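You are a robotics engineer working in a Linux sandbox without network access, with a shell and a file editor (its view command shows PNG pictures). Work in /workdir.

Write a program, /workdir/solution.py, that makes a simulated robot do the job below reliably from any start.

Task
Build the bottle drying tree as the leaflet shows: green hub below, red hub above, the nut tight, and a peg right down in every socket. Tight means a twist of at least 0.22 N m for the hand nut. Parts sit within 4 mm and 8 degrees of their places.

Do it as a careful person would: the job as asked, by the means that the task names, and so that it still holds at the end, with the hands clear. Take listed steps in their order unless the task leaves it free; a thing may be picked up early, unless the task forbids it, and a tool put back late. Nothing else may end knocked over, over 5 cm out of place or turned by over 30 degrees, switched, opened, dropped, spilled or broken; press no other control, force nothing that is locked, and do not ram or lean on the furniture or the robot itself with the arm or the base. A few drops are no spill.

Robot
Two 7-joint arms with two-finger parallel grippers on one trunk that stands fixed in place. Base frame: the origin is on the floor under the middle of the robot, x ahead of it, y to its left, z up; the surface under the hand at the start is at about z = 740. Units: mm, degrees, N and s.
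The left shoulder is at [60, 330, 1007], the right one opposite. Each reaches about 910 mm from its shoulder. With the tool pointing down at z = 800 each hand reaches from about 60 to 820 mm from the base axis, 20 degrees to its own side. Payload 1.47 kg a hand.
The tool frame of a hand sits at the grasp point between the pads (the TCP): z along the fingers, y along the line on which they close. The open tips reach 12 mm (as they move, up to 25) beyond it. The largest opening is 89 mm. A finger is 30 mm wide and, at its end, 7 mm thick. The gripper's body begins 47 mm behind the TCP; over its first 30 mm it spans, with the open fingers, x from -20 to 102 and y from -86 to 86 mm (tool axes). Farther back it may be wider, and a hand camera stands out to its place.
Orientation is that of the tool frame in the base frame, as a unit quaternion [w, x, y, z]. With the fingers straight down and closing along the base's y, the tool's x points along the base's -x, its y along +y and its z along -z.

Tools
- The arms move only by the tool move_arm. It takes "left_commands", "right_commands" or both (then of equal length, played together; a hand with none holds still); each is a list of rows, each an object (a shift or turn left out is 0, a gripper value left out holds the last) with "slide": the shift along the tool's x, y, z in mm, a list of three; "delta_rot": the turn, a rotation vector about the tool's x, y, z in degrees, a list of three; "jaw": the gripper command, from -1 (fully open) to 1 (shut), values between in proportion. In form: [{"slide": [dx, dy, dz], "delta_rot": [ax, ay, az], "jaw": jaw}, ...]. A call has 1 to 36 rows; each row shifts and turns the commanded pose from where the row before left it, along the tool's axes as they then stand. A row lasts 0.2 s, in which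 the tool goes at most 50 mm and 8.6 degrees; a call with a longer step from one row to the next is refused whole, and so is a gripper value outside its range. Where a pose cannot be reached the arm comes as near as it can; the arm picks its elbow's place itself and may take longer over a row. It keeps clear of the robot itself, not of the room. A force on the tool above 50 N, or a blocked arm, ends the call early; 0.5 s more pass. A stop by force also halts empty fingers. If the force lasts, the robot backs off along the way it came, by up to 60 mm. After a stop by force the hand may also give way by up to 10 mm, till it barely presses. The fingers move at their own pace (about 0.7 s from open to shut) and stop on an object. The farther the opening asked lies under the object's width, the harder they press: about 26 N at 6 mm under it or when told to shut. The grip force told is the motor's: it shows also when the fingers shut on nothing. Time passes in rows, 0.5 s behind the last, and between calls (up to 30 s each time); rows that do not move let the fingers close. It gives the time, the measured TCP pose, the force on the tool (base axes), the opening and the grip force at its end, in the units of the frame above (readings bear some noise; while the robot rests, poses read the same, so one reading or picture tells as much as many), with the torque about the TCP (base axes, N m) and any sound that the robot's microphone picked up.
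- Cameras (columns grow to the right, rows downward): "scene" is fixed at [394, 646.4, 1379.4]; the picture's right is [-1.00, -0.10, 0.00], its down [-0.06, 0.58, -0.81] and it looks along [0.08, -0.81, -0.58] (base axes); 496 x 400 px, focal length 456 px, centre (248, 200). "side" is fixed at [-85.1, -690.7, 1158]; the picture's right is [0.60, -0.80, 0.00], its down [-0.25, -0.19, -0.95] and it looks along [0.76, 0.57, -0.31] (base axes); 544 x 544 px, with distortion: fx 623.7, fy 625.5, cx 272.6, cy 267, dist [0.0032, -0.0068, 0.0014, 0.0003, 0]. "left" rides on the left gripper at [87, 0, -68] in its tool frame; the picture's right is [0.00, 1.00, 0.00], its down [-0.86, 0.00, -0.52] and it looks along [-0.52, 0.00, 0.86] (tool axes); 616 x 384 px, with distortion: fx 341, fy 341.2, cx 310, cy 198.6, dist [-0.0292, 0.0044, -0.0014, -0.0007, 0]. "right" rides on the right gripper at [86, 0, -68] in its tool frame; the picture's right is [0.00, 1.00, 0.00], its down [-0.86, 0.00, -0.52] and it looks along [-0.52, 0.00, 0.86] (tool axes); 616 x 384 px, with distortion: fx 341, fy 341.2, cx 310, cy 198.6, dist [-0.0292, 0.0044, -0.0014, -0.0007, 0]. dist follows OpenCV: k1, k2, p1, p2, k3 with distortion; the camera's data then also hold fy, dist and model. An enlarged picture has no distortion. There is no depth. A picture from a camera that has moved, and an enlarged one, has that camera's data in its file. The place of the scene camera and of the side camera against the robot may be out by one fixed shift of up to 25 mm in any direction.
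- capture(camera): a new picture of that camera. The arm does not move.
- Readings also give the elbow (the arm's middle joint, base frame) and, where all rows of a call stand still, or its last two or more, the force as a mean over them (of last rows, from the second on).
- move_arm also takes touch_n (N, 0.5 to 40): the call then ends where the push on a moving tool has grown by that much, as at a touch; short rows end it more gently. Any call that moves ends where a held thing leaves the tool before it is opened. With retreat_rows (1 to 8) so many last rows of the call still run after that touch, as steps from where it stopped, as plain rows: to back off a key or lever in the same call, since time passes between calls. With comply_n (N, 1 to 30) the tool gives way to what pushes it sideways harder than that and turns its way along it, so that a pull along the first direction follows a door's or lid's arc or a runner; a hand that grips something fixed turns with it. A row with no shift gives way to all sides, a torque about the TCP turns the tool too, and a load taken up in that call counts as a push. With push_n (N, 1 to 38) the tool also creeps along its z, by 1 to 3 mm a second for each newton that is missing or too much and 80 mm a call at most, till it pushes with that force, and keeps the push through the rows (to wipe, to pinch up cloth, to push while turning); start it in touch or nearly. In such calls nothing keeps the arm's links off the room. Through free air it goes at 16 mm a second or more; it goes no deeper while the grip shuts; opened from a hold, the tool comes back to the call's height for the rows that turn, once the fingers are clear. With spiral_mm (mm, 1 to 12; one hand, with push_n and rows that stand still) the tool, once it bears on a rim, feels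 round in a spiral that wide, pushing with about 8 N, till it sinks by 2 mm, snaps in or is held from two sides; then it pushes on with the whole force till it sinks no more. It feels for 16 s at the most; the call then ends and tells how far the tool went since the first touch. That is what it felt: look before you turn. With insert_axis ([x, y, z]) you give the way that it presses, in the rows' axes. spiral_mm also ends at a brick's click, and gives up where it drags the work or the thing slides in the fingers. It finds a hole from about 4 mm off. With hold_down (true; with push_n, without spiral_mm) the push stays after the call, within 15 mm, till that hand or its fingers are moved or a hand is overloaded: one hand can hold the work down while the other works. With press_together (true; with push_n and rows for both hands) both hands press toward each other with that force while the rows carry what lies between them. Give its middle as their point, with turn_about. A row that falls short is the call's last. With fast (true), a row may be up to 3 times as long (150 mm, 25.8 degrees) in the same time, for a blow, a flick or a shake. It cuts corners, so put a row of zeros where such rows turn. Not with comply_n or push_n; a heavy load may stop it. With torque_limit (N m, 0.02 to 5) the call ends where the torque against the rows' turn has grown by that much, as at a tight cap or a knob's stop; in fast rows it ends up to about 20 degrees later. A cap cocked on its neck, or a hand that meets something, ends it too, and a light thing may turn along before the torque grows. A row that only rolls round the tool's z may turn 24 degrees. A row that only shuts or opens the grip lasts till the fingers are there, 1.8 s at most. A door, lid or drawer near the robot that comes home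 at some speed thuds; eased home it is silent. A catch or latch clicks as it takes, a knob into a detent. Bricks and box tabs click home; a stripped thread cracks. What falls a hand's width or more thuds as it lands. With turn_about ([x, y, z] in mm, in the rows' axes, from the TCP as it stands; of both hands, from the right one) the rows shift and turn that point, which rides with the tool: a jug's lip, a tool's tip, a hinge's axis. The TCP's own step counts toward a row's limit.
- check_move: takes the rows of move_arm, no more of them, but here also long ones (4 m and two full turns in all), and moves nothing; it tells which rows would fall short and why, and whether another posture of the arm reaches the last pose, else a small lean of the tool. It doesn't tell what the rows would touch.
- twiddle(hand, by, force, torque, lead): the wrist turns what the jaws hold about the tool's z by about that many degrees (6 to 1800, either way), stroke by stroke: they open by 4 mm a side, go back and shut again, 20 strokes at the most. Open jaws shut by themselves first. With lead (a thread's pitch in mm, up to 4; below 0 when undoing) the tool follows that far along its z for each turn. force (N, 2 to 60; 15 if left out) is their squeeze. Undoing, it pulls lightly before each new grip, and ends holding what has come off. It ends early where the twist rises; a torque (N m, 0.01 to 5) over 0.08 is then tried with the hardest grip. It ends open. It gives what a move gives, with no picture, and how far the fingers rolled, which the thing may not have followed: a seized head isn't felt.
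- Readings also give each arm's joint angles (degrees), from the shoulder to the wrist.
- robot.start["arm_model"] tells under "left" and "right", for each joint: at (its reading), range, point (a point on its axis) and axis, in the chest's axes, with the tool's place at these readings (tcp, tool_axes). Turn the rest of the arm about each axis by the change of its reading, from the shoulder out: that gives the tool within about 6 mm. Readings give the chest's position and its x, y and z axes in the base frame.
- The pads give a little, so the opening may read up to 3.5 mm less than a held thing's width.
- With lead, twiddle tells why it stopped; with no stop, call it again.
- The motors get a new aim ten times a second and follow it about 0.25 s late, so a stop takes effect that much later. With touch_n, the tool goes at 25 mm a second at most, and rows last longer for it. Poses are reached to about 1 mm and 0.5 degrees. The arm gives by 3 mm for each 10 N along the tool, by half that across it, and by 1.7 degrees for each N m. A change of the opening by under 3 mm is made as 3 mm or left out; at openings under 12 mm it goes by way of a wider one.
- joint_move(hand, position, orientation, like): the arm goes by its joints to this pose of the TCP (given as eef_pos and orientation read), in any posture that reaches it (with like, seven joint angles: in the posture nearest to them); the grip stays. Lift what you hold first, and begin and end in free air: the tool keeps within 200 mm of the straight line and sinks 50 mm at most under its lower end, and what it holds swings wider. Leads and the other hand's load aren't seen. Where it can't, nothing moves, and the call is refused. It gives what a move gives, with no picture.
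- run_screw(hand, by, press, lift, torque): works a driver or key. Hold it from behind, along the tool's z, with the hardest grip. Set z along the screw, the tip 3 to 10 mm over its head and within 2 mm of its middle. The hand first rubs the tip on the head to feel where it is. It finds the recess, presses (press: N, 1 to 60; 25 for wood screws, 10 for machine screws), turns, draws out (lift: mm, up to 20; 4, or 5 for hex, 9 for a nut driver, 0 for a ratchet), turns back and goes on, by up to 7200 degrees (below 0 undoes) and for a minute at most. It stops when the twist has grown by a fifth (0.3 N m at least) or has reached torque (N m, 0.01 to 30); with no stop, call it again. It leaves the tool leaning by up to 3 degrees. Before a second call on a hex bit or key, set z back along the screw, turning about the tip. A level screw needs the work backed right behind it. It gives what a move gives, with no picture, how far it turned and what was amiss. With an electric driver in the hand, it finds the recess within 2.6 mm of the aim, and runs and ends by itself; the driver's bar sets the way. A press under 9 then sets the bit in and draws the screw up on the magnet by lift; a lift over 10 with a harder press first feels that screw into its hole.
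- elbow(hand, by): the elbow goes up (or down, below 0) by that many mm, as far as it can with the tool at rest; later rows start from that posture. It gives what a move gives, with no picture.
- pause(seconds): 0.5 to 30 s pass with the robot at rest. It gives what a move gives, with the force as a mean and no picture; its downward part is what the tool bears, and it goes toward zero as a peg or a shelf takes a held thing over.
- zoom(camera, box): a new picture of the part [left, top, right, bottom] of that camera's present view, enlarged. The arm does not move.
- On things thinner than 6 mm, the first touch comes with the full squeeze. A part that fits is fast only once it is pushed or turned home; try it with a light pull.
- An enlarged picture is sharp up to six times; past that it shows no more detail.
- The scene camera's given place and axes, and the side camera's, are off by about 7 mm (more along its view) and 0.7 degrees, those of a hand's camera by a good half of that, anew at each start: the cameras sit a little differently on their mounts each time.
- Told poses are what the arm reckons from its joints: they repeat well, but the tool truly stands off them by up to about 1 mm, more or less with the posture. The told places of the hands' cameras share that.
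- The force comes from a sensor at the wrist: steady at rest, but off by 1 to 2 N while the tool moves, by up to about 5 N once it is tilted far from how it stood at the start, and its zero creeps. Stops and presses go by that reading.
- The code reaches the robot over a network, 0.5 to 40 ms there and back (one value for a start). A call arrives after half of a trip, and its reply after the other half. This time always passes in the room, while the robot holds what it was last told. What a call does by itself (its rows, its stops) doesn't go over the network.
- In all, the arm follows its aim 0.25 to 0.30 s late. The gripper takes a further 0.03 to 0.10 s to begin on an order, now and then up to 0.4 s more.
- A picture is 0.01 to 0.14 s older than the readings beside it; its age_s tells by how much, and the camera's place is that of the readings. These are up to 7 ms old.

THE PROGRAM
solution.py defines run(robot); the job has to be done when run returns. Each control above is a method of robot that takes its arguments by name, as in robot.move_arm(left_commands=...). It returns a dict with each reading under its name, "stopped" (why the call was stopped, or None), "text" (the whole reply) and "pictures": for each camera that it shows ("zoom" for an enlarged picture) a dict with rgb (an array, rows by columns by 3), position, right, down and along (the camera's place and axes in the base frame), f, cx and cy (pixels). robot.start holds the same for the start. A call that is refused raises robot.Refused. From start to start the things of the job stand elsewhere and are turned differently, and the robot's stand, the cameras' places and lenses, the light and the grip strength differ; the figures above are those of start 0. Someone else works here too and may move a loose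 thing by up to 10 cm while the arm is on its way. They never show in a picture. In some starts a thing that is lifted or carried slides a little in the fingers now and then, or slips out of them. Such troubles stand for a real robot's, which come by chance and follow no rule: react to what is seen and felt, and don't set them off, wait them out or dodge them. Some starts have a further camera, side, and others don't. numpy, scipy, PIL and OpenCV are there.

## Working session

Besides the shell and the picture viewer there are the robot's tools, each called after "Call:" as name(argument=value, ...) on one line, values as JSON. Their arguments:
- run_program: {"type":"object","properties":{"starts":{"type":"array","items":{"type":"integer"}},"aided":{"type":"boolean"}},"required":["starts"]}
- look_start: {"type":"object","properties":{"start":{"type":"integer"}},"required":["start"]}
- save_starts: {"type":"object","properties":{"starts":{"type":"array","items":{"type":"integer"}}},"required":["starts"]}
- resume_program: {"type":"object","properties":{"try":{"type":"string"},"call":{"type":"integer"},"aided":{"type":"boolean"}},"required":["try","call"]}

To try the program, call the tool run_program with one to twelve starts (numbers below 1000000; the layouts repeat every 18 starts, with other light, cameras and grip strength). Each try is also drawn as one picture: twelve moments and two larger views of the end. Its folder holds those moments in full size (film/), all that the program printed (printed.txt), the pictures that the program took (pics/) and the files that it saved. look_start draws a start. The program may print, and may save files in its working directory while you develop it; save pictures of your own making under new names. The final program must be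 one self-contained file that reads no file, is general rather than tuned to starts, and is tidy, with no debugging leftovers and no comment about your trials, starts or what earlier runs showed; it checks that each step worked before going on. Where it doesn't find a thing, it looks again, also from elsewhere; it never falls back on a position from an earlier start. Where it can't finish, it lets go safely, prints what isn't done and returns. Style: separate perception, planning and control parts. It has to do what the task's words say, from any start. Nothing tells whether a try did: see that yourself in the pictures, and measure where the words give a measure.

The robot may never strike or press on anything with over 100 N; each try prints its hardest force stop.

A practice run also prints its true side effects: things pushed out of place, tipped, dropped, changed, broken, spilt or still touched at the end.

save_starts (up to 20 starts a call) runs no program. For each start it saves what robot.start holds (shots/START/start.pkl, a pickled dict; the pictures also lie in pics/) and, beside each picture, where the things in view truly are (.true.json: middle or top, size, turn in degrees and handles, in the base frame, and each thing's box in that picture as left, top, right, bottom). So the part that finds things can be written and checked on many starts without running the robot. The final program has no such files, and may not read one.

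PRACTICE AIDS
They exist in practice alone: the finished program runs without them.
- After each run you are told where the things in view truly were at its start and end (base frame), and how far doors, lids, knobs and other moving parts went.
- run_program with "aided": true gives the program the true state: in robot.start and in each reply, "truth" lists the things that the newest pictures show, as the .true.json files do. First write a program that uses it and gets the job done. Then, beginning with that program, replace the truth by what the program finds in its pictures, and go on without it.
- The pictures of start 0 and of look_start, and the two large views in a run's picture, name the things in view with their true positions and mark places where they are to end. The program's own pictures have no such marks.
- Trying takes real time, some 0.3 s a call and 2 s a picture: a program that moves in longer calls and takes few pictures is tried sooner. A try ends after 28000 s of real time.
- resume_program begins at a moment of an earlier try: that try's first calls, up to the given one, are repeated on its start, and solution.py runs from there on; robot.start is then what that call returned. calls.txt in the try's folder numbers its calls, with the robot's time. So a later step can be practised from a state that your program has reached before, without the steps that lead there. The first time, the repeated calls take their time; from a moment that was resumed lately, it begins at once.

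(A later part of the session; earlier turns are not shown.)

```bash
cd /workdir; cut -c1-900 runs/003_start0/printed.txt | head -70; cat runs/003_start0/calls.txt; ls runs/003_start0/pics
```

```text
['Refused', 'start']
0.5280160903930664
time_s: 1.0
left_eef_pos: [379.8, 96.6, 1034.5]
left_orientation: [-0.001, -0.001, 1.0, 0.001]
left_contact_force: [0.2, -0.2, 0.2]
left_moment: [0.03, 0.03, 0.0]
left_opening: 88.8
left_finger_force: 0.1
left_joint angles: [48.0, -16.2, -10.4, 122.2, -3.0, 73.9, -141.1]
left_elbow: [45.9, 360.0, 1303.0]
right_eef_pos: [421.3, -328.3, 1072.7]
right_orientation: [0.001, 0.0, 1.0, -0.001]
right_contact_force: [-0.1, -0.1, -0.1]
right_moment: [0.01, -0.02, 0.0]
right_opening: 88.8
right_finger_force: 0.0
right_joint angles: [66.4, -39.2, -46.8, 120.3, -27.5, 88.9, -152.6]
right_elbow: [32.0, -489.9, 1256.9]
left joints allow a turn about the tool's z of: [40.0, -330.0]
chest position: [-0.0, -0.1, 1006.8]
chest axes: [[1.0, 0.0, 0.0001], [0.0, 1.0, 0.0], [-0.0001, 0.0, 1.0]]
dict_keys(['stopped', 'text', 'time_s', 'left_eef_pos', 'left_orientation', 'left_contact_force', 'left_moment', 'left_opening', 'left_finger_force', 'left_joint angles', 'left_elbow', 'right_eef_pos', 'right_orientation', 'right_contact_force', 'right_moment', 'right_opening', 'right_finger_force', 'right_joint angles', 'right_elbow', "left joints allow a turn about the tool's z of", 'chest position', 'chest axes', 'truth', 'pictures']) dict_keys([])
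[{'name': 'drip dish', 'centre': [566.0, -75.0, 844.0], 'size': [210.0, 210.0, 207.0], 'yaw': 75.0, 'tilt': 0, 'foot_top_z': [740.0, 947.0]}, {'name': 'green hub', 'centre': [377.0, 53.0, 770.0], 'size': [70.0, 70.0, 60.0], 'yaw': -39.0, 'tilt': 0, 'foot_top_z': [740.0, 800.0]}, {'name': 'red hub', 'centre': [359.0, -238.0, 770.0], 'size': [89.0, 89.0, 60.0], 'yaw': 151.0, 'tilt': 0, 'foot_top_z': [740.0, 800.0]}, {'name': 'spacer', 'centre': [571.0, 110.0, 760.0], 'size': [30.0, 30.0, 40.0], 'yaw': -149.0, 'tilt': 0, 'foot_top_z': [740.0, 780.0]}, {'name': 'drying peg', 'centre': [527.0, 261.0, 805.0], 'size': [11.0, 11.0, 120.0], 'yaw': -88.0, 'tilt': 0, 'foot_top_z': [745.0, 865.0]}, {'name': 'drying peg', 'centre': [606.0, 264.0, 805.0], 'size': [11.0, 11.0, 120.0], 'yaw': -88.0, 'tilt': 0, 'foot_top_z': [745.0, 865.0]}, {'name': 'drying peg', 'centre': [528.0, 211.0, 805.0], 'size':
0.3998095989227295
time_s: 1.7
left_eef_pos: [359.8, 95.6, 1034.3]
left_orientation: [-0.069, -0.001, 0.998, 0.001]
left_contact_force: [0.2, -0.2, 0.4]
left_moment: [0.03, 0.03, -0.01]
left_opening: 88.8
left_finger_force: 0.1
left_joint angles: [48.4, -14.0, -11.7, 119.2, 1.9, 80.9, -143.1]
left_elbow: [53.9, 353.1, 1304.1]
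right_eef_pos: [421.3, -328.3, 1072.7]
right_orientation: [0.001, 0.0, 1.0, -0.001]
right_contact_force: [-0.2, -0.3, -0.4]
right_moment: [0.05, -0.03, 0.0]
right_opening: 88.8
right_finger_force: 0.1
right_joint angles: [66.4, -39.2, -46.8, 120.4, -27.5, 88.9, -152.6]
right_elbow: [31.9, -489.0, 1257.0]
left joints allow a turn about the tool's z of: [30.0, -320.0]
chest position: [-0.0, -0.1, 1006.8]
chest axes: [[1.0, 0.0, 0.0], [0.0, 1.0, 0.0], [0.0, 0.0, 1.0]]
2.5 [359.8, 95.9, 1034.3] [-0.07, -0.001, 0.998, 0.001]
3.2 [359.8, 95.9, 1034.2] [-0.07, -0.001, 0.998, 0.001]
3.9 [359.8, 95.9, 1034.2] [-0.07, -0.001, 0.998, 0.001]
4.7 [359.8, 95.9, 1034.2] [-0.07, -0.001, 0.998, 0.001]
0.3454616069793701
{'stopped': None, 'text': 'left hand would fall short: row 1, 2 (row 1: joint 1, 7 at its end (1 is at the shoulder); short by 1.0 mm and 65.0 degrees; another posture of the arm reaches the last pose)', 'left hand would fall short': 'row 1, 2 (row 1: joint 1, 7 at its end (1 is at the shoulder); short by 1.0 mm and 65.0 degrees; another posture of the arm reaches the last pose)', 'truth': [{'name': 'drip dish', 'centre': [566.0, -75.0, 844.0], 'size': [210.0, 210.0, 207.0], 'yaw': 75.0, 'tilt': 0, 'foot_top_z': [740.0, 947.0]}, {'name': 'green hub', 'centre': [377.0, 53.0, 770.0], 'size': [70.0, 70.0, 60.0], 'yaw': -39.0, 'tilt': 0, 'foot_top_z': [740.0, 800.0]}, {'name': 'red hub', 'centre': [359.0, -238.0, 770.0], 'size': [89.0, 89.0, 60.0], 'yaw': 151.0, 'tilt': 0, 'foot_top_z': [740.0, 800.0]}, {'name': 'spacer', 'centre': [571.0, 110.0, 760.0], 'size': [30.0, 30.0, 40.0], 'yaw': -1
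{'stopped': None, 'text': 'every row is in reach', 'every row is in reach': '', 'truth': [{'name': 'drip dish', 'centre': [566.0, -75.0, 844.0], 'size': [210.0, 210.0, 207.0], 'yaw': 75.0, 'tilt': 0, 'foot_top_z': [740.0, 947.0]}, {'name': 'green hub', 'centre': [377.0, 53.0, 770.0], 'size': [70.0, 70.0, 60.0], 'yaw': -39.0, 'tilt': 0, 'foot_top_z': [740.0, 800.0]}, {'name': 'red hub', 'centre': [359.0, -238.0, 770.0], 'size': [89.0, 89.0, 60.0], 'yaw': 151.0, 'tilt': 0, 'foot_top_z': [740.0, 800.0]}, {'name': 'spacer', 'centre': [571.0, 110.0, 760.0], 'size': [30.0, 30.0, 40.0], 'yaw': -149.0, 'tilt': 0, 'foot_top_z': [740.0, 780.0]}, {'name': 'drying peg', 'centre': [527.0, 261.0, 805.0], 'size': [11.0, 11.0, 120.0], 'yaw': -88.0, 'tilt': 0, 'foot_top_z': [745.0, 865.0]}, {'name': 'drying peg', 'centre': [606.0, 264.0, 805.0], 'size': [11.0, 11.0, 120.0], 'yaw': -88.0, 'tilt': 0, 'foot
0.4591078758239746
{'stopped': None, 'text': 'taken', 'taken': ''}
0.3097553253173828
{'stopped': None, 'text': '3.07 times; it has an f, cx and cy of its own', '3.07 times; it has an f, cx and cy of its own': ''}
time_s: 6.1
left_eef_pos: [359.8, 96.0, 1034.2]
left_orientation: [-0.07, -0.001, 0.998, 0.001]
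left_contact_force: [0.2, -0.2, 0.6]
left_mean force: [0.28, -0.26, 0.55]
left_moment: [0.04, 0.01, 0.0]
left_opening: 0.0
left_finger_force: 20.0
left_joint angles: [48.4, -14.0, -11.7, 119.2, 1.9, 80.9, -143.1]
left_elbow: [53.9, 353.1, 1304.1]
right_eef_pos: [421.3, -328.3, 1072.7]
right_orientation: [0.001, 0.0, 1.0, -0.001]
right_contact_force: [0.0, -0.4, -0.5]
right_mean force: [-0.1, -0.32, -0.54]
1 1.0 s move_arm
2 1.7 s move_arm
3 2.5 s move_arm
4 3.2 s move_arm
5 3.9 s move_arm
6 4.7 s move_arm
7 4.7 s check_move
8 4.7 s check_move
9 4.8 s capture
10 4.8 s zoom
11 6.1 s move_arm
12 7.1 s move_arm
13 8.2 s move_arm
14 9.4 s move_arm
15 10.3 s move_arm
16 11.3 s pause
000_left.json
000_left.png
000_right.json
000_right.png
000_scene.json
000_scene.png
000_side.json
000_side.png
009_left.json
009_left.png
010_zoom.json
010_zoom.png
```

```bash
mkdir -p /workdir/dev; cd /workdir/dev; cat > base0.py <<'E'
import pickle, math, time
import cv2
import numpy as np
from scipy.spatial.transform import Rotation
np.set_printoptions(precision=2,suppress=True,linewidth=200)
UP=np.array([0,0,1.])
def unit(v):
    v=np.asarray(v,float); return v/np.linalg.norm(v,axis=-1,keepdims=True)
def rot(v): return Rotation.from_rotvec(np.asarray(v,float),degrees=True).as_matrix()
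def rotvec(R): return Rotation.from_matrix(R).as_rotvec(degrees=True)
def frame(R=None,p=(0,0,0)):
    T=np.eye(4)
    if R is not None: T[:3,:3]=R
    T[:3,3]=p; return T
inv=np.linalg.inv
def apply(T,P): return np.asarray(P,float)@T[:3,:3].T+T[:3,3]
DOWN=np.diag([-1.,1,-1])
def tool_R(yaw,tilt):
    # yaw 0: camera toward -x ; tilt>0: fingers point away from the camera side (camera low)
    return rot([0,0,yaw])@rot([0,-tilt,0])@DOWN
MOUNT=frame(np.array([[0,1,0],[-0.8561,0,-0.5168],[-0.5168,0,0.8561]]).T,[86.5,0.7,-68.2])
class Kin:
    def __init__(s,m,chest):
        s.at=np.array(m['at']); s.lim=np.array(m['range'])
        s.pt=apply(chest,m['point']); s.ax=unit(np.array(m['axis'])@chest[:3,:3].T)
        s.T0=chest@frame(Rotation.from_matrix(np.array(m['tool_axes']).T).as_matrix(),m['tcp'])
    def fk(s,q):
        q=np.atleast_2d(q); n=len(q)
        R=np.tile(np.eye(3),(n,1,1)); t=np.zeros((n,3)); P=[];A=[]
        a=np.radians(q-s.at)
        for i in range(7):
            P.append(R@s.pt[i]+t); A.append(R@s.ax[i])
            K=np.cross(np.eye(3),s.ax[i])
            Ri=np.eye(3)+np.sin(a[:,i,None,None])*K+(1-np.cos(a[:,i,None,None]))*(K@K)
            R=R@Ri; t=P[-1]-R@s.pt[i]
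        T=np.tile(np.eye(4),(n,1,1)); T[:,:3,:3]=R@s.T0[:3,:3]; T[:,:3,3]=R@s.T0[:3,3]+t
        return T,np.stack(P,1),np.stack(A,1)
    def ik(s,G,q,it=60,margin=8):
        q=np.array(np.atleast_2d(q),float); G=np.broadcast_to(G,(len(q),4,4))
        for _ in range(it):
            T,P,A=s.fk(q)
            e=np.c_[(G[:,:3,3]-T[:,:3,3])/300,Rotation.from_matrix(G[:,:3,:3]@T[:,:3,:3].transpose(0,2,1)).as_rotvec()]
            J=np.concatenate([np.cross(A,T[:,None,:3,3]-P)/300,A],2)
            d=(J@np.linalg.solve(J.transpose(0,2,1)@J+1e-3*np.eye(6),e[...,None]))[...,0]
            d*=np.minimum(1,0.3/(np.abs(d).max(1,keepdims=True)+1e-9))
            q=np.clip(q+np.degrees(d),s.lim[:,0]+margin,s.lim[:,1]-margin)
        return q,np.abs(e).max(1)<2e-3
class Bot:
    def __init__(s,robot):
        s.r=robot; s.last=robot.start; s.views=[]
        if 'arm_model' in robot.start:
            chest=frame(np.array(robot.start['chest axes']).T,robot.start['chest position'])
            s.kin={h:Kin(robot.start['arm_model'][h],chest) for h in('left','right')}
    def note(s,r):
        if 'left_eef_pos' in r: s.last=r
        return r
    def pose(s,h):
        w,x,y,z=s.last[h+'_orientation']
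        return frame(Rotation.from_quat([x,y,z,w]).as_matrix(),s.last[h+'_eef_pos'])
    def q(s,h): return np.array(s.last[h+'_joint angles'])
    def rows(s,A,B,mm=30,deg=6):
        w=rotvec(A[:3,:3].T@B[:3,:3]); d=B[:3,3]-A[:3,3]
        n=max(1,math.ceil(max(np.linalg.norm(d)/mm,np.linalg.norm(w)/deg)))
        return [{'slide':((A[:3,:3]@rot(w*i/n)).T@d/n).tolist(),'delta_rot':(w/n).tolist()} for i in range(n)]
    def goto(s,h,B,mm=30,deg=6,**kw):
        rows=s.rows(s.pose(h),B,mm,deg)
        for i in range(0,len(rows),36):
            r=s.note(s.r.move_arm(**{h+'_commands':rows[i:i+36]},**kw))
            if r['stopped']: print('STOP',r['stopped']); break
        return r
    def rest(s,t=0.5): return s.note(s.r.pause(seconds=t))
    def jaw(s,h,j): return s.note(s.r.move_arm(**{h+'_commands':[{'jaw':j}]}))
    def jmove(s,h,B,like=None):
        x,y,z,w=Rotation.from_matrix(B[:3,:3]).as_quat()
        kw={} if like is None else {'like':[float(a) for a in like]}
        return s.note(s.r.joint_move(hand=h,position=B[:3,3].tolist(),orientation=[w,x,y,z],**kw))
    def err(s,h,B):
        D=inv(B)@s.pose(h); return np.r_[D[:3,3],rotvec(D[:3,:3])]
    def snap(s,cam,tag='',box=None):
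        r=s.r.capture(camera=cam) if box is None else s.r.zoom(camera=cam,box=[float(b) for b in box])
        p=dict(r['pictures'][cam if box is None else 'zoom']); p['cam']=cam; p['tag']=tag
        if cam in('left','right'): p['tool']=s.pose(cam); p['q']=s.q(cam); p['opening']=s.last[cam+'_opening']
        s.views.append(p); return p
    def zoom_at(s,cam,P,size,tag=''):
        if cam in('left','right'):
            c=s.r.start['pictures'].get(cam) or dict(f=341.,cx=310.,cy=198.6,rgb=np.zeros((384,616,3))); C=s.pose(cam)@MOUNT
        else:
            c=s.r.start['pictures'][cam]; C=frame(np.array([c['right'],c['down'],c['along']]).T,c['position'])
        X=apply(inv(C),P); u=c['f']*X[0]/X[2]+c['cx']; v=c['f']*X[1]/X[2]+c['cy']
        H,W=c['rgb'].shape[:2]
        h=min(H,max(H/6,size*c['f']/X[2])); w=h*W/H
        u=np.clip(u,w/2,W-w/2); v=np.clip(v,h/2,H-h/2)
        return s.snap(cam,tag,[u-w/2,v-h/2,u+w/2,v+h/2])
    def save(s,name='views.pkl'): pickle.dump(s.views,open(name,'wb'))
def look_pose(P,yaw,tilt,dist,off=0):
    R=tool_R(yaw,tilt); ray=R@MOUNT[:3,:3]@unit([0,np.tan(np.radians(off)),1])
    return frame(R,np.asarray(P)-ray*dist-R@MOUNT[:3,3])
def thing(robot,name,k=0): return [t for t in robot.start['truth'] if t['name']==name][k]
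E
cat > e1.py <<'E'
def run(robot):
    b=Bot(robot)
    def tour(h,P,size,tag,poses):
        for yaw,tilt,dist in poses:
            B=look_pose(P,yaw,tilt,dist,-12)
            if B[2,3]<1000 and tag=='post': B[2,3]=1000
            b.goto(h,B); b.rest()
            print(tag,yaw,tilt,B[:3,3],b.err(h,B),b.q(h),b.kin[h].fk(b.q(h))[0][0,:3,3]-b.pose(h)[:3,3])
            if tag=='post':
                b.zoom_at(h,P,50,'posttop'); b.zoom_at(h,[P[0],P[1],775],120,'postfoot');b.zoom_at(h,[P[0],P[1],775],260,'dish')
            else: b.zoom_at(h,P,size,tag)
        B=b.pose(h); B[2,3]=1060; b.goto(h,B)
    b.goto('right',frame(tool_R(0,0),[400,-480,1080]))
    G=np.array(thing(robot,'green hub')['centre'])
    tour('left',G,110,'green',[(0,0,220),(0,-20,220),(-45,0,220),(-90,0,220),(-90,20,230),(-135,0,220),(-180,0,230),(-180,-15,220)])
    S=np.array(thing(robot,'spacer')['centre'])
    tour('left',S,70,'spacer',[(-90,0,280),(-45,0,280),(0,0,280),(0,-20,280)])
    D=np.array(thing(robot,'drip dish')['centre']); D[2]=935
    tour('left',D,70,'post',[(0,0,190),(0,25,190),(-45,30,190),(-90,30,190),(-90,0,190),(-135,0,190),(-135,-15,190)])
    b.goto('left',frame(tool_R(-90,0),[400,400,1080]))
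    G=np.array(thing(robot,'red hub')['centre'])
    tour('right',G,110,'red',[(0,0,220),(0,-20,220),(-45,0,220),(-90,0,220),(-90,20,230)])
    G=np.array(thing(robot,'hand nut')['centre'])
    tour('right',G,60,'nut',[(-90,0,290),(-45,0,290),(0,0,290),(0,-20,290)])
    G=np.array([444,-418,800.])
    tour('right',G,190,'block',[(0,0,260),(0,-20,260),(-45,0,260),(-90,0,260),(-90,20,260)])
    for yaw in (-45,-135):
      for j in (-1,1):
        B=frame(tool_R(yaw+8,0),[300,-400,1000]); b.goto('right',B); b.jaw('right',j); b.rest()
        p=b.zoom_at('side',B[:3,3]+[0,0,100],330,'grip'); p['tool']=b.pose('right')
        b.snap('right','fingers')
    b.save()
E
cat base0.py e1.py > ../solution.py
```

```text
(no output)
```

Call:
run_program(starts=[0], aided=true)

```text
start 0: the program ran to its end; ended at 121 s after 141 calls; force stops 0; side effects: none; picture: runs/004_start0/film.png
truly, at the start (base frame, mm): drip dish middle [566.0, -75.0, 844.0], turned 75.0 degrees; green hub middle [377.0, 53.0, 770.0], turned -39.0 degrees; red hub middle [359.0, -238.0, 770.0], turned 151.0 degrees; spacer middle [571.0, 110.0, 760.0], turned -149.0 degrees; drying peg middle [527.0, 261.0, 805.0], turned -88.0 degrees; drying peg middle [606.0, 264.0, 805.0], turned -88.0 degrees; drying peg middle [528.0, 211.0, 805.0], turned -88.0 degrees; drying peg middle [608.0, 214.0, 805.0], turned -88.0 degrees; drying peg middle [412.0, -383.0, 805.0], turned -105.0 degrees; drying peg middle [490.0, -404.0, 805.0], turned -105.0 degrees; drying peg middle [399.0, -432.0, 805.0], turned -105.0 degrees; drying peg middle [477.0, -452.0, 805.0], turned -105.0 degrees; hand nut middle [502.0, -300.0, 751.0], turned 19.0 degrees; peg block middle [444.0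, -418.0, 755.0], turned -105.0 degrees; peg block middle [567.0, 238.0, 755.0], turned -88.0 degrees; leaflet middle [778.0, -366.0, 873.0], turned -108.0 degrees
truly, at the end (base frame, mm): drip dish middle [566.0, -75.0, 844.0], turned 75.0 degrees; green hub middle [377.0, 53.0, 770.0], turned -39.0 degrees; red hub middle [359.0, -238.0, 770.0], turned 151.0 degrees; spacer middle [571.0, 110.0, 760.0], turned -149.0 degrees; drying peg middle [527.0, 261.0, 805.0], turned -88.0 degrees; drying peg middle [606.0, 264.0, 805.0], turned -88.0 degrees; drying peg middle [528.0, 211.0, 805.0], turned -88.0 degrees; drying peg middle [608.0, 214.0, 805.0], turned -88.0 degrees; drying peg middle [412.0, -383.0, 805.0], turned -105.0 degrees; drying peg middle [490.0, -404.0, 805.0], turned -105.0 degrees; drying peg middle [399.0, -432.0, 805.0], turned -105.0 degrees; drying peg middle [477.0, -452.0, 805.0], turned -105.0 degrees; hand nut middle [502.0, -300.0, 751.0], turned 19.0 degrees; peg block middle [444.0, -418.0, 755.0], turned -105.0 degrees; peg block middle [567.0, 238.0, 755.0], turned -88.0 degrees
   82.5  115.2   96.1  -81.8   84.2 -175.4] [ 0.06  0.14 -0.14]
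post -90 0 [ 565.3   -99.27 1046.32] [ 53.27 -10.2    2.72  -5.52 -29.08 -19.19] [ -20.6   89.8  122.2   95.2  -89.5   92.7 -175.6] [0.1  0.   0.22]
post -135 0 [ 548.34  -91.67 1046.32] [ 37.07 -27.51   2.82 -17.02 -25.96 -63.14] [ -20.6   89.8  122.2   95.2  -89.5   92.7 -175.6] [0.1  0.   0.32]
post -135 -15 [ 528.55 -111.46 1036.24] [ 64.72 -27.51   9.83  -8.74 -39.27 -65.65] [ -20.6   89.8  122.2   95.2  -89.5   92.7 -175.6] [0.1  0.   0.32]
red 0 0 [ 373.45 -238.7   909.67] [ 0.95  0.5  -1.03 -0.23  0.23  0.  ] [  71.9  -39.4  -51.6  148.2  -33.5   63.2 -135.8] [0.31 0.33 0.35]
red 0 -20 [ 420.34 -238.7   896.3 ] [-0.3   0.3  -0.21  0.11 -0.08  0.02] [ 110.1  -19.3  -93.5  124.7  -13.3   74.1 -154.4] [ 0.19 -0.15  0.01]
red -45 0 [ 368.72 -248.71  909.67] [-0.26 -0.01 -0.03 -0.04 -0.11  0.18] [ 60.1 -34.9 -42.9 150.2 -26.9  59.7 -97.8] [0.54 0.32 0.09]
red -90 0 [ 358.3  -252.45  909.67] [ 0.25  0.4   0.47 -0.08 -0.08 -0.4 ] [ 50.  -33.7 -33.9 152.6 -21.5  58.2 -57.8] [ 0.19 -0.24 -0.25]
red -90 20 [ 358.3  -197.5   913.94] [ 0.41 -0.2  -0.32  0.17 -0.03  0.05] [ 55.7 -16.1 -20.  140.9 -22.8  68.6 -41.9] [ 0.31  0.32 -0.01]
nut -90 0 [ 501.3  -291.52  956.8 ] [-0.08  0.    0.    0.    0.    0.32] [ 50.   -6.1 -43.7 123.6  -4.8  60.9 -81. ] [-0.05  0.28 -0.46]
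nut -45 0 [ 495.51 -294.5   956.8 ] [ 0.29 -0.15  0.6  -0.11  0.04 -0.08] [  51.7   -8.   -45.3  124.9   -6.4   60.7 -125.3] [0.61 0.49 0.11]
nut 0 0 [ 493.52 -300.7   956.8 ] [-0.68  0.    0.1  -0.11 -0.11  0.11] [  58.4   -9.8  -52.2  125.1   -8.8   61.2 -169.1] [-0.23 -0.02 -0.13]
nut 0 -20 [ 564.42 -300.7   947.29] [ 0.31  0.6  -0.21  0.36  0.28 -0.05] [ 133.1  -60.9  -92.    81.3  -49.2  109.2 -143.4] [ 0.31 -0.11 -0.22]
block 0 0 [ 445.35 -418.7   977.46] [ 0.05  0.4   0.26 -0.23  0.    0.  ] [  82.1  -68.3  -63.4  124.9  -56.7   97.3 -145.6] [ 0.21  0.24 -0.46]
block 0 -20 [ 505.96 -418.7   966.3 ] [ 0.28  0.2  -0.01  0.11  0.04  0.02] [ 109.8  -58.9  -84.1   94.1  -49.3  110.8 -151.7] [ 0.06  0.07 -0.65]
block -45 0 [ 444.46 -419.45  977.46] [-0.63  0.13  0.56  0.    0.    0.18] [  76.4  -58.4  -64.9  126.   -50.4   89.1 -105.7] [ 0.23  0.78 -0.45]
block -90 0 [ 443.3  -419.35  977.46] [ 0.45  0.4  -0.14  0.16  0.   -0.32] [ 70.2 -48.7 -64.6 127.2 -43.2  81.9 -66.8] [ 0.21  0.46 -0.32]
block -90 20 [ 443.3  -358.57  967.22] [-0.24 -0.8   0.   -0.07  0.05  0.09] [ 76.8 -33.4 -59.2 131.  -46.8  82.  -52.6] [ 0.2   0.04 -0.44]
```

```bash
cd /workdir; cat runs/004_start0/printed.txt | head -24; cat > dev/mont.py <<'E'
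import sys,pickle,numpy as np
from PIL import Image
def mont(ims,out,c,scale=1):
    ims=[Image.fromarray(i) if isinstance(i,np.ndarray) else i for i in ims]
    if scale!=1: ims=[i.resize((int(i.size[0]*scale),int(i.size[1]*scale)),Image.LANCZOS) for i in ims]
    w,h=max(i.size[0] for i in ims),max(i.size[1] for i in ims)
    M=Image.new('RGB',(w*c,h*((len(ims)+c-1)//c)))
    for i,m in enumerate(ims): M.paste(m,((i%c)*w,(i//c)*h))
    M.save(out)
if __name__=='__main__':
    V=pickle.load(open(sys.argv[1],'rb')); tags=sys.argv[2].split(',')
    mont([v['rgb'] for v in V if v['tag'] in tags],sys.argv[3],int(sys.argv[4]),float(sys.argv[5]) if len(sys.argv)>5 else 1)
E
python3 dev/mont.py runs/004_start0/views.pkl grip,fingers /tmp/a.png 4 0.75;python3 dev/mont.py runs/004_start0/views.pkl green,red,spacer,nut,block /tmp/b.png 5 0.5; python3 dev/mont.py runs/004_start0/views.pkl posttop,postfoot,dish /tmp/c.png 3 0.7
```

```text
green 0 0 [391.45  52.3  909.67] [-0.25 -0.1  -0.23 -0.11  0.11 -0.11] [  48.8   -3.    -8.7  130.1   -0.6   52.9 -139.5] [ 0.04 -0.45  0.46]
green 0 -20 [438.34  52.3  896.3 ] [ 0.83 -0.4   0.2   0.11 -0.3   0.02] [  41.8   17.2  -11.5  105.8   13.7   75.  -155.3] [-0.13  0.45  0.08]
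green -45 0 [386.72  42.29 909.67] [-0.47  0.21 -0.53 -0.11  0.04  0.03] [ -44.1   48.3   99.4  125.6  -50.3   73.4 -146.1] [ 0.21  0.48 -0.26]
green -90 0 [376.3   38.55 909.67] [ 0.55  0.2   1.17  0.24 -0.08  0.08] [ -31.3   89.   112.4  123.6  -76.   107.8 -175.3] [ 0.32  0.08 -0.31]
green -90 20 [376.3   93.5  913.94] [-30.77  -1.1   13.69   0.08  12.13  -0.01] [ -25.9  117.6  128.2  130.5  -90.5  128.  -175.5] [0.37 0.11 0.24]
green -135 0 [366.29  43.28 909.67] [ 16.92  -5.88  -1.93  -3.01  -7.49 -44.93] [ -25.9  117.6  128.1  130.7  -90.4  128.  -175.3] [-0.12  0.4  -0.16]
green -180 0 [365.83  53.7  919.11] [  8.27  -5.7    7.41  -6.12  -6.24 -89.85] [ -25.9  117.6  128.1  130.7  -90.4  128.  -175.3] [-0.12  0.4  -0.26]
green -180 -15 [326.9   53.7  901.17] [ 46.73  -4.6    0.27   6.01 -17.66 -89.7 ] [ -25.4  117.   128.1  130.3  -90.   128.2 -175.2] [ 0.59  0.38 -0.6 ]
spacer -90 0 [570.3  115.2  956.36] [ -45.9  -160.    -82.54    0.32   -5.67    0.41] [  -1.4  107.5  155.   108.7  -91.6  150.6 -175.5] [ 0.41  0.18 -0.13]
spacer -45 0 [566.83 113.18 956.36] [ 0.59  0.84  0.06 -0.09 -0.21  0.03] [ -21.9   97.8  128.2   92.6  -98.1  128.  -159.9] [ 0.01 -0.11 -0.24]
spacer 0 0 [565.8  109.3  956.36] [-0.2  -0.1   0.76  0.11  0.23 -0.11] [ -20.4   98.6  129.4   92.   -99.3  129.2 -114.7] [0.08 0.38 0.32]
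spacer 0 -20 [633.27 109.3  946.29] [ 1.59  1.7   1.1   0.31 -0.19 -0.41] [  12.3   61.3   24.2   26.7  -12.7  112.  -154.8] [-0.02 -0.1   0.21]
post 0 0 [ 590.27  -75.7  1046.32] [-2.93 24.6  13.42  0.11  2.41  0.  ] [  30.2   55.7   22.5   22.5  -17.3  105.  -140.7] [ 0.54  0.69 -0.35]
post 0 25 [ 540.95  -75.7  1046.15] [ 0.98  0.   -0.62  0.14  0.18  0.09] [  20.1   17.9   30.5   90.1  -31.5   60.4 -119.6] [-0.09  0.18 -0.23]
post -45 30 [ 541.01  -51.   1043.54] [ 0.35  0.84  0.31 -0.17 -0.04 -0.05] [ -27.3   15.2   69.8  108.6  -18.4   36.9 -175.1] [ 0.1  -0.02 -0.34]
post -90 30 [ 565.3   -40.36 1043.54] [ -4.13 -10.5    2.32 -10.39   0.19 -17.37] [ -25.3   82.5  115.2   96.1  -81.8   84.2 -175.4] [ 0.06  0.14 -0.14]
post -90 0 [ 565.3   -99.27 1046.32] [ 53.27 -10.2    2.72  -5.52 -29.08 -19.19] [ -20.6   89.8  122.2   95.2  -89.5   92.7 -175.6] [0.1  0.   0.22]
post -135 0 [ 548.34  -91.67 1046.32] [ 37.07 -27.51   2.82 -17.02 -25.96 -63.14] [ -20.6   89.8  122.2   95.2  -89.5   92.7 -175.6] [0.1  0.   0.32]
post -135 -15 [ 528.55 -111.46 1036.24] [ 64.72 -27.51   9.83  -8.74 -39.27 -65.65] [ -20.6   89.8  122.2   95.2  -89.5   92.7 -175.6] [0.1  0.   0.32]
red 0 0 [ 373.45 -238.7   909.67] [ 0.95  0.5  -1.03 -0.23  0.23  0.  ] [  71.9  -39.4  -51.6  148.2  -33.5   63.2 -135.8] [0.31 0.33 0.35]
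red 0 -20 [ 420.34 -238.7   896.3 ] [-0.3   0.3  -0.21  0.11 -0.08  0.02] [ 110.1  -19.3  -93.5  124.7  -13.3   74.1 -154.4] [ 0.19 -0.15  0.01]
red -45 0 [ 368.72 -248.71  909.67] [-0.26 -0.01 -0.03 -0.04 -0.11  0.18] [ 60.1 -34.9 -42.9 150.2 -26.9  59.7 -97.8] [0.54 0.32 0.09]
red -90 0 [ 358.3  -252.45  909.67] [ 0.25  0.4   0.47 -0.08 -0.08 -0.4 ] [ 50.  -33.7 -33.9 152.6 -21.5  58.2 -57.8] [ 0.19 -0.24 -0.25]
red -90 20 [ 358.3  -197.5   913.94] [ 0.41 -0.2  -0.32  0.17 -0.03  0.05] [ 55.7 -16.1 -20.  140.9 -22.8  68.6 -41.9] [ 0.31  0.32 -0.01]
```

View /tmp/a.png

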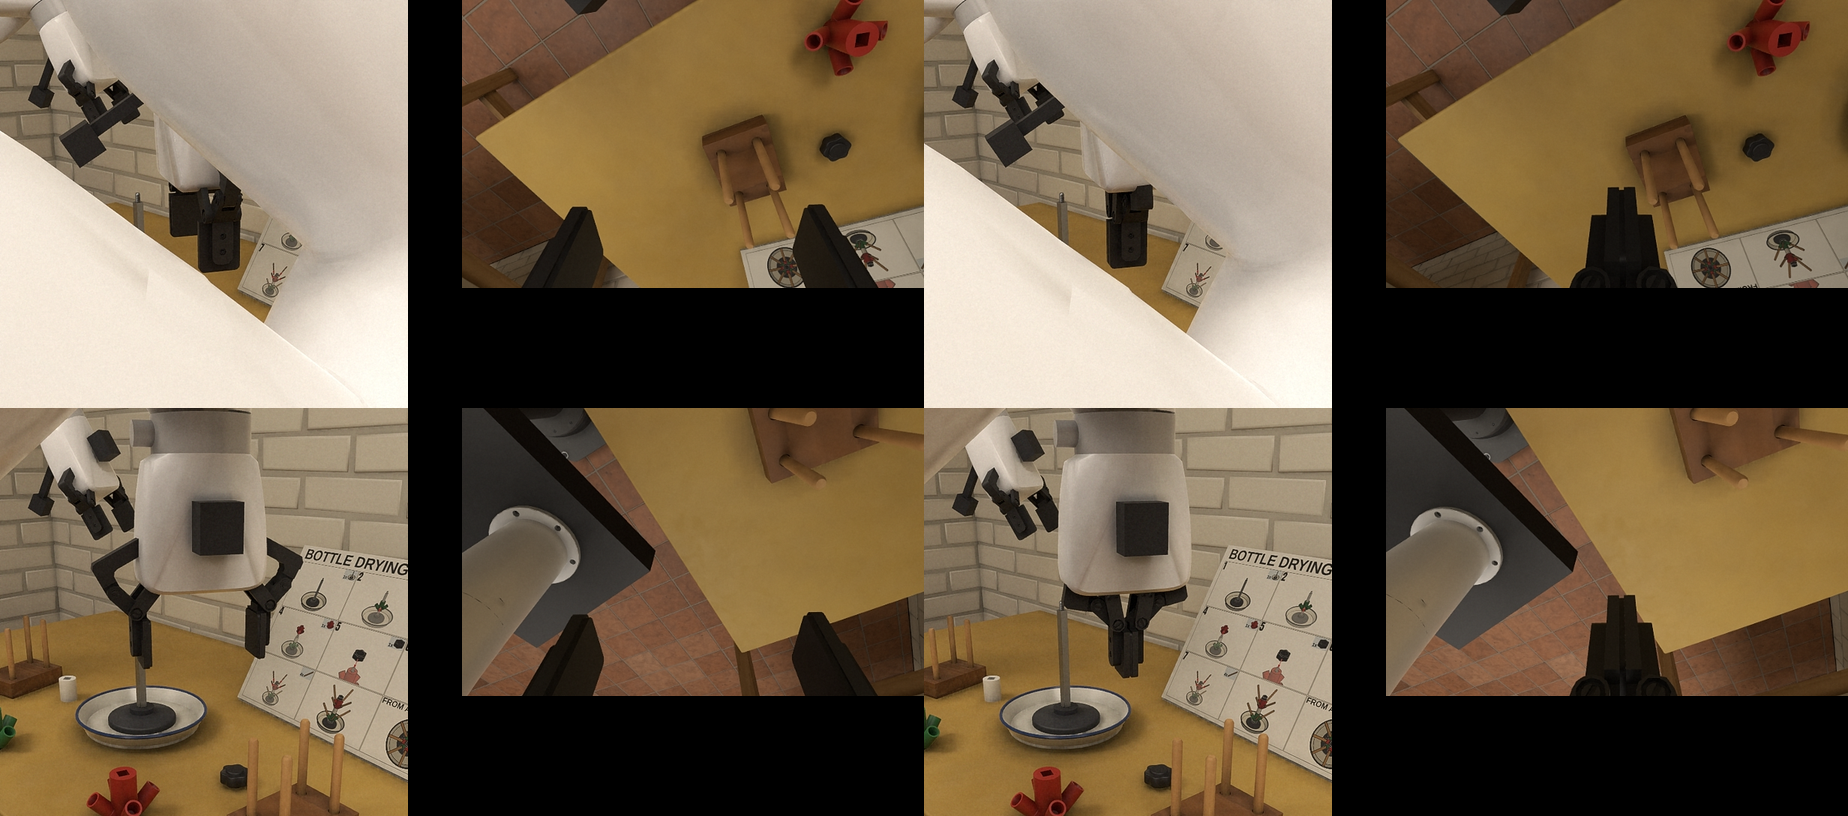

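View /tmp/b.png

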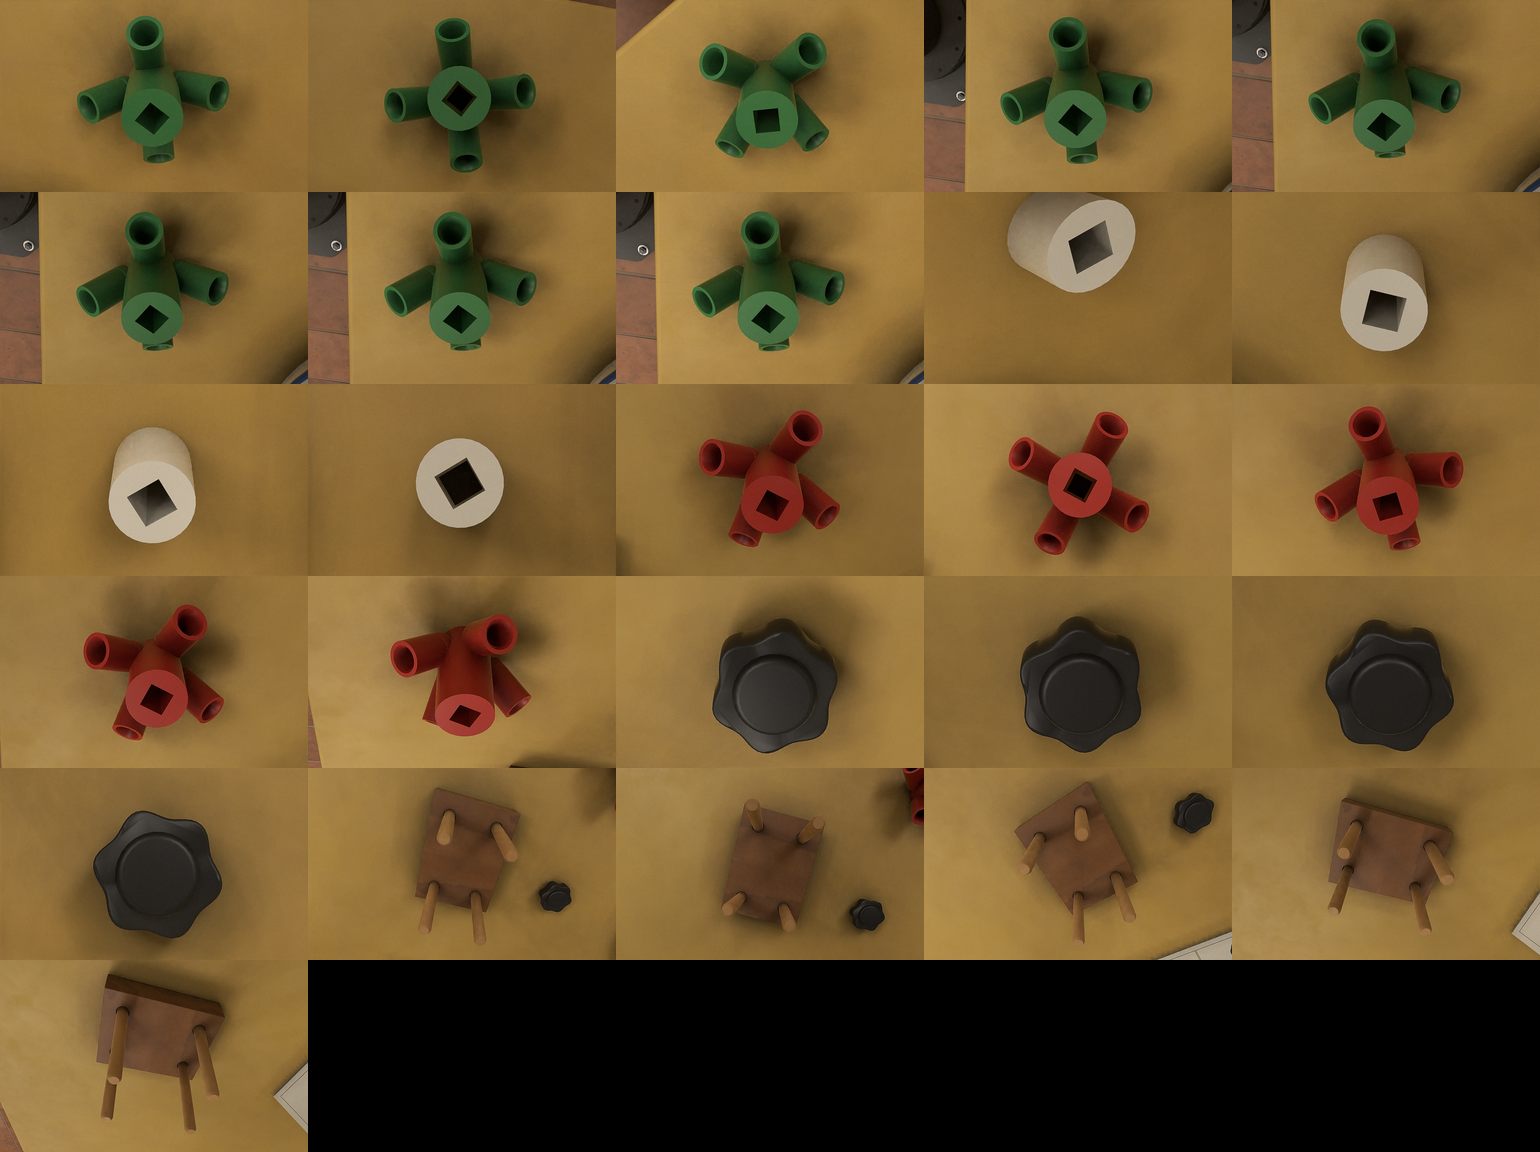

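```bash
cd /workdir/dev; cat > e2.py <<'E'
def best_q(b,h,B,near):
    k=b.kin[h]; rng=np.random.default_rng(0)
    seeds=near+rng.normal(0,1,(60,7))*[30,20,30,20,30,20,120]; seeds[0]=near
    q,ok=k.ik(B,seeds)
    if not ok.any(): print('no ik',B[:3,3]); return None
    c=((q[:,:6]-near[:6])**2).sum(1)+1e9*~ok
    return q[c.argmin()]
def run(robot):
    b=Bot(robot)
    HOME=np.array([0,0,0,110,0,80,0.])
    def go(h,B):
        q=best_q(b,h,B,HOME)
        if q is None: return False
        t=b.last['time_s']
        try: r=b.jmove(h,B,q)
        except robot.Refused as e: print('refused',e,q,b.q(h)); return False
        e1=b.err(h,B); b.rest()
        print(h,'dt %.1f'%(b.last['time_s']-t),r['stopped'],e1,b.err(h,B),b.q(h)-q,r['text'].split('time_s')[0])
        return True
    go('right',frame(tool_R(-90,0),[330,-500,1080]))
    go('left',frame(tool_R(90,0),[400,300,1100]))
    D=np.array(thing(robot,'drip dish')['centre']); D[2]=935
    for yaw,tilt,dist in [(0,20,190),(-40,25,190),(-90,20,190),(-90,0,190),(-130,0,190),(-40,-10,190),(-40,40,200)]:
        B=look_pose(D,yaw,tilt,dist,-12)
        if go('left',B):
            b.zoom_at('left',D,50,'posttop'); b.zoom_at('left',[D[0],D[1],775],120,'postfoot');b.zoom_at('left',[D[0],D[1],775],260,'dish')
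    go('left',frame(tool_R(-90,0),[400,300,1100]))
    # left camera looks level at the right hand
    P=np.array([400,-250,1130.])
    go('left',look_pose(P,-90,58.9,420,0))
    for yaw in (0,-90,-180,-270):
        go('right',frame(tool_R(yaw,0),[400,-250,1030]))
        for j in (-1,0,0.75):
            b.jaw('right',j); b.rest()
            p=b.zoom_at('left',P+[0,0,20],330,'grip'); p['other']=b.pose('right');p['open']=b.last['right_opening']
            p=b.zoom_at('left',P+[0,0,-75],130,'fing'); p['other']=b.pose('right');p['open']=b.last['right_opening']
    b.save()
E
cat base0.py e2.py > ../solution.py
```

```text
(no output)
```

Call:
run_program(starts=[0], aided=true)

```text
start 0: the program ran to its end; ended at 74 s after 89 calls; force stops 0; side effects: none; picture: runs/005_start0/film.png
truly, at the start (base frame, mm): drip dish middle [566.0, -75.0, 844.0], turned 75.0 degrees; green hub middle [377.0, 53.0, 770.0], turned -39.0 degrees; red hub middle [359.0, -238.0, 770.0], turned 151.0 degrees; spacer middle [571.0, 110.0, 760.0], turned -149.0 degrees; drying peg middle [527.0, 261.0, 805.0], turned -88.0 degrees; drying peg middle [606.0, 264.0, 805.0], turned -88.0 degrees; drying peg middle [528.0, 211.0, 805.0], turned -88.0 degrees; drying peg middle [608.0, 214.0, 805.0], turned -88.0 degrees; drying peg middle [412.0, -383.0, 805.0], turned -105.0 degrees; drying peg middle [490.0, -404.0, 805.0], turned -105.0 degrees; drying peg middle [399.0, -432.0, 805.0], turned -105.0 degrees; drying peg middle [477.0, -452.0, 805.0], turned -105.0 degrees; hand nut middle [502.0, -300.0, 751.0], turned 19.0 degrees; peg block middle [444.0, -418.0, 755.0], turned -105.0 degrees; peg block middle [567.0, 238.0, 755.0], turned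 -88.0 degrees; leaflet middle [778.0, -366.0, 873.0], turned -108.0 degrees
truly, at the end (base frame, mm): drip dish middle [566.0, -75.0, 844.0], turned 75.0 degrees; green hub middle [377.0, 53.0, 770.0], turned -39.0 degrees; red hub middle [359.0, -238.0, 770.0], turned 151.0 degrees; spacer middle [571.0, 110.0, 760.0], turned -149.0 degrees; drying peg middle [527.0, 261.0, 805.0], turned -88.0 degrees; drying peg middle [606.0, 264.0, 805.0], turned -88.0 degrees; drying peg middle [528.0, 211.0, 805.0], turned -88.0 degrees; drying peg middle [608.0, 214.0, 805.0], turned -88.0 degrees; drying peg middle [412.0, -383.0, 805.0], turned -105.0 degrees; drying peg middle [490.0, -404.0, 805.0], turned -105.0 degrees; drying peg middle [399.0, -432.0, 805.0], turned -105.0 degrees; drying peg middle [477.0, -452.0, 805.0], turned -105.0 degrees; hand nut middle [502.0, -300.0, 751.0], turned 19.0 degrees; peg block middle [444.0, -418.0, 755.0], turned -105.0 degrees; leaflet middle [778.0, -366.0, 873.0], turned -108.0 degrees
right dt 3.5 None [-0.7  -0.3   0.5   0.08  0.08 -0.16] [-0.6  -0.2   0.3   0.08  0.08 -0.16] [ 0.41  0.13 -0.32 -0.09 -0.13  0.08 -0.1 ] 
left dt 2.9 None [-0.5   0.4   0.2   0.    0.16 -0.16] [0.   0.2  0.1  0.   0.16 0.16] [ 0.96  0.01 -0.74  0.06 -0.29  0.04  0.22] 
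left dt 3.5 None [-0.02  1.5   0.12  0.   -0.04  0.  ] [ 0.14  1.5   0.28  0.   -0.04  0.  ] [-0.71 -0.2   0.66  0.32 -0.21 -0.03  0.07] 
left dt 3.6 None [-0.18  0.9  -0.19  0.01 -0.32  0.02] [-0.11  0.62 -0.11  0.01 -0.32  0.02] [-0.33 -0.22  0.13  0.35  0.17 -0.49 -0.1 ] 
left dt 7.5 None [ 0.1  -0.1  -0.13 -0.13 -0.04  0.19] [ 0.22 -0.   -0.07 -0.13 -0.04  0.19] [ 0.87 -0.28 -1.29  0.29  0.58 -0.2  -0.5 ] 
no ik [ 565.3   -99.27 1046.32]
left dt 2.6 None [-0.36 -0.04 -0.68 -0.1  -0.05  0.1 ] [-0.02  0.07 -0.28 -0.1  -0.05  0.05] [-0.35  0.04  0.67  0.03 -0.45 -0.11  0.18] 
no ik [ 598.67 -103.33 1040.41]
left dt 3.7 None [ 0.57  0.63  0.45  0.05  0.02 -0.22] [ 0.09  0.54  0.2   0.07 -0.02 -0.18] [-0.58 -0.    0.42  0.01  0.48 -0.05 -0.3 ] 
left dt 3.3 None [ 0.6  -0.1  -0.1  -0.08 -0.24  0.  ] [ 0.1   0.2  -0.3   0.   -0.16  0.  ] [-1.16  0.03  0.76 -0.04  0.54  0.04 -0.52] 
left dt 3.0 None [-0.55  0.4   0.16 -0.03 -0.14  0.11] [-0.67  0.4  -0.03 -0.03 -0.14  0.11] [ 1.48  0.06 -1.07  0.05 -0.32 -0.62  0.11] 
right dt 3.0 None [ 0.    0.4  -0.3  -0.11  0.11 -0.34] [-0.2  -0.2  -0.6  -0.11  0.   -0.11] [-0.3   0.06  0.12 -0.05  0.16  0.09 -0.4 ] 
right dt 3.6 None [-0.3   0.2  -0.2  -0.    0.16  0.  ] [-0.5   0.3  -0.1  -0.    0.16  0.  ] [-1.09  0.02  0.78 -0.04  0.44 -0.02 -0.55] 
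right dt 3.7 None [0.2 0.1 0.1 0.  0.  0. ] [0.2 0.1 0.2 0.  0.  0. ] [-0.99 -0.04  0.77  0.06  0.34 -0.1  -0.45] 
right dt 3.6 None [-0.4   0.3   0.3   0.08  0.08  0.16] [-0.2   0.3   0.2   0.16  0.    0.16] [-1.48 -0.11  1.25  0.17  0.58 -0.17 -0.47]
```

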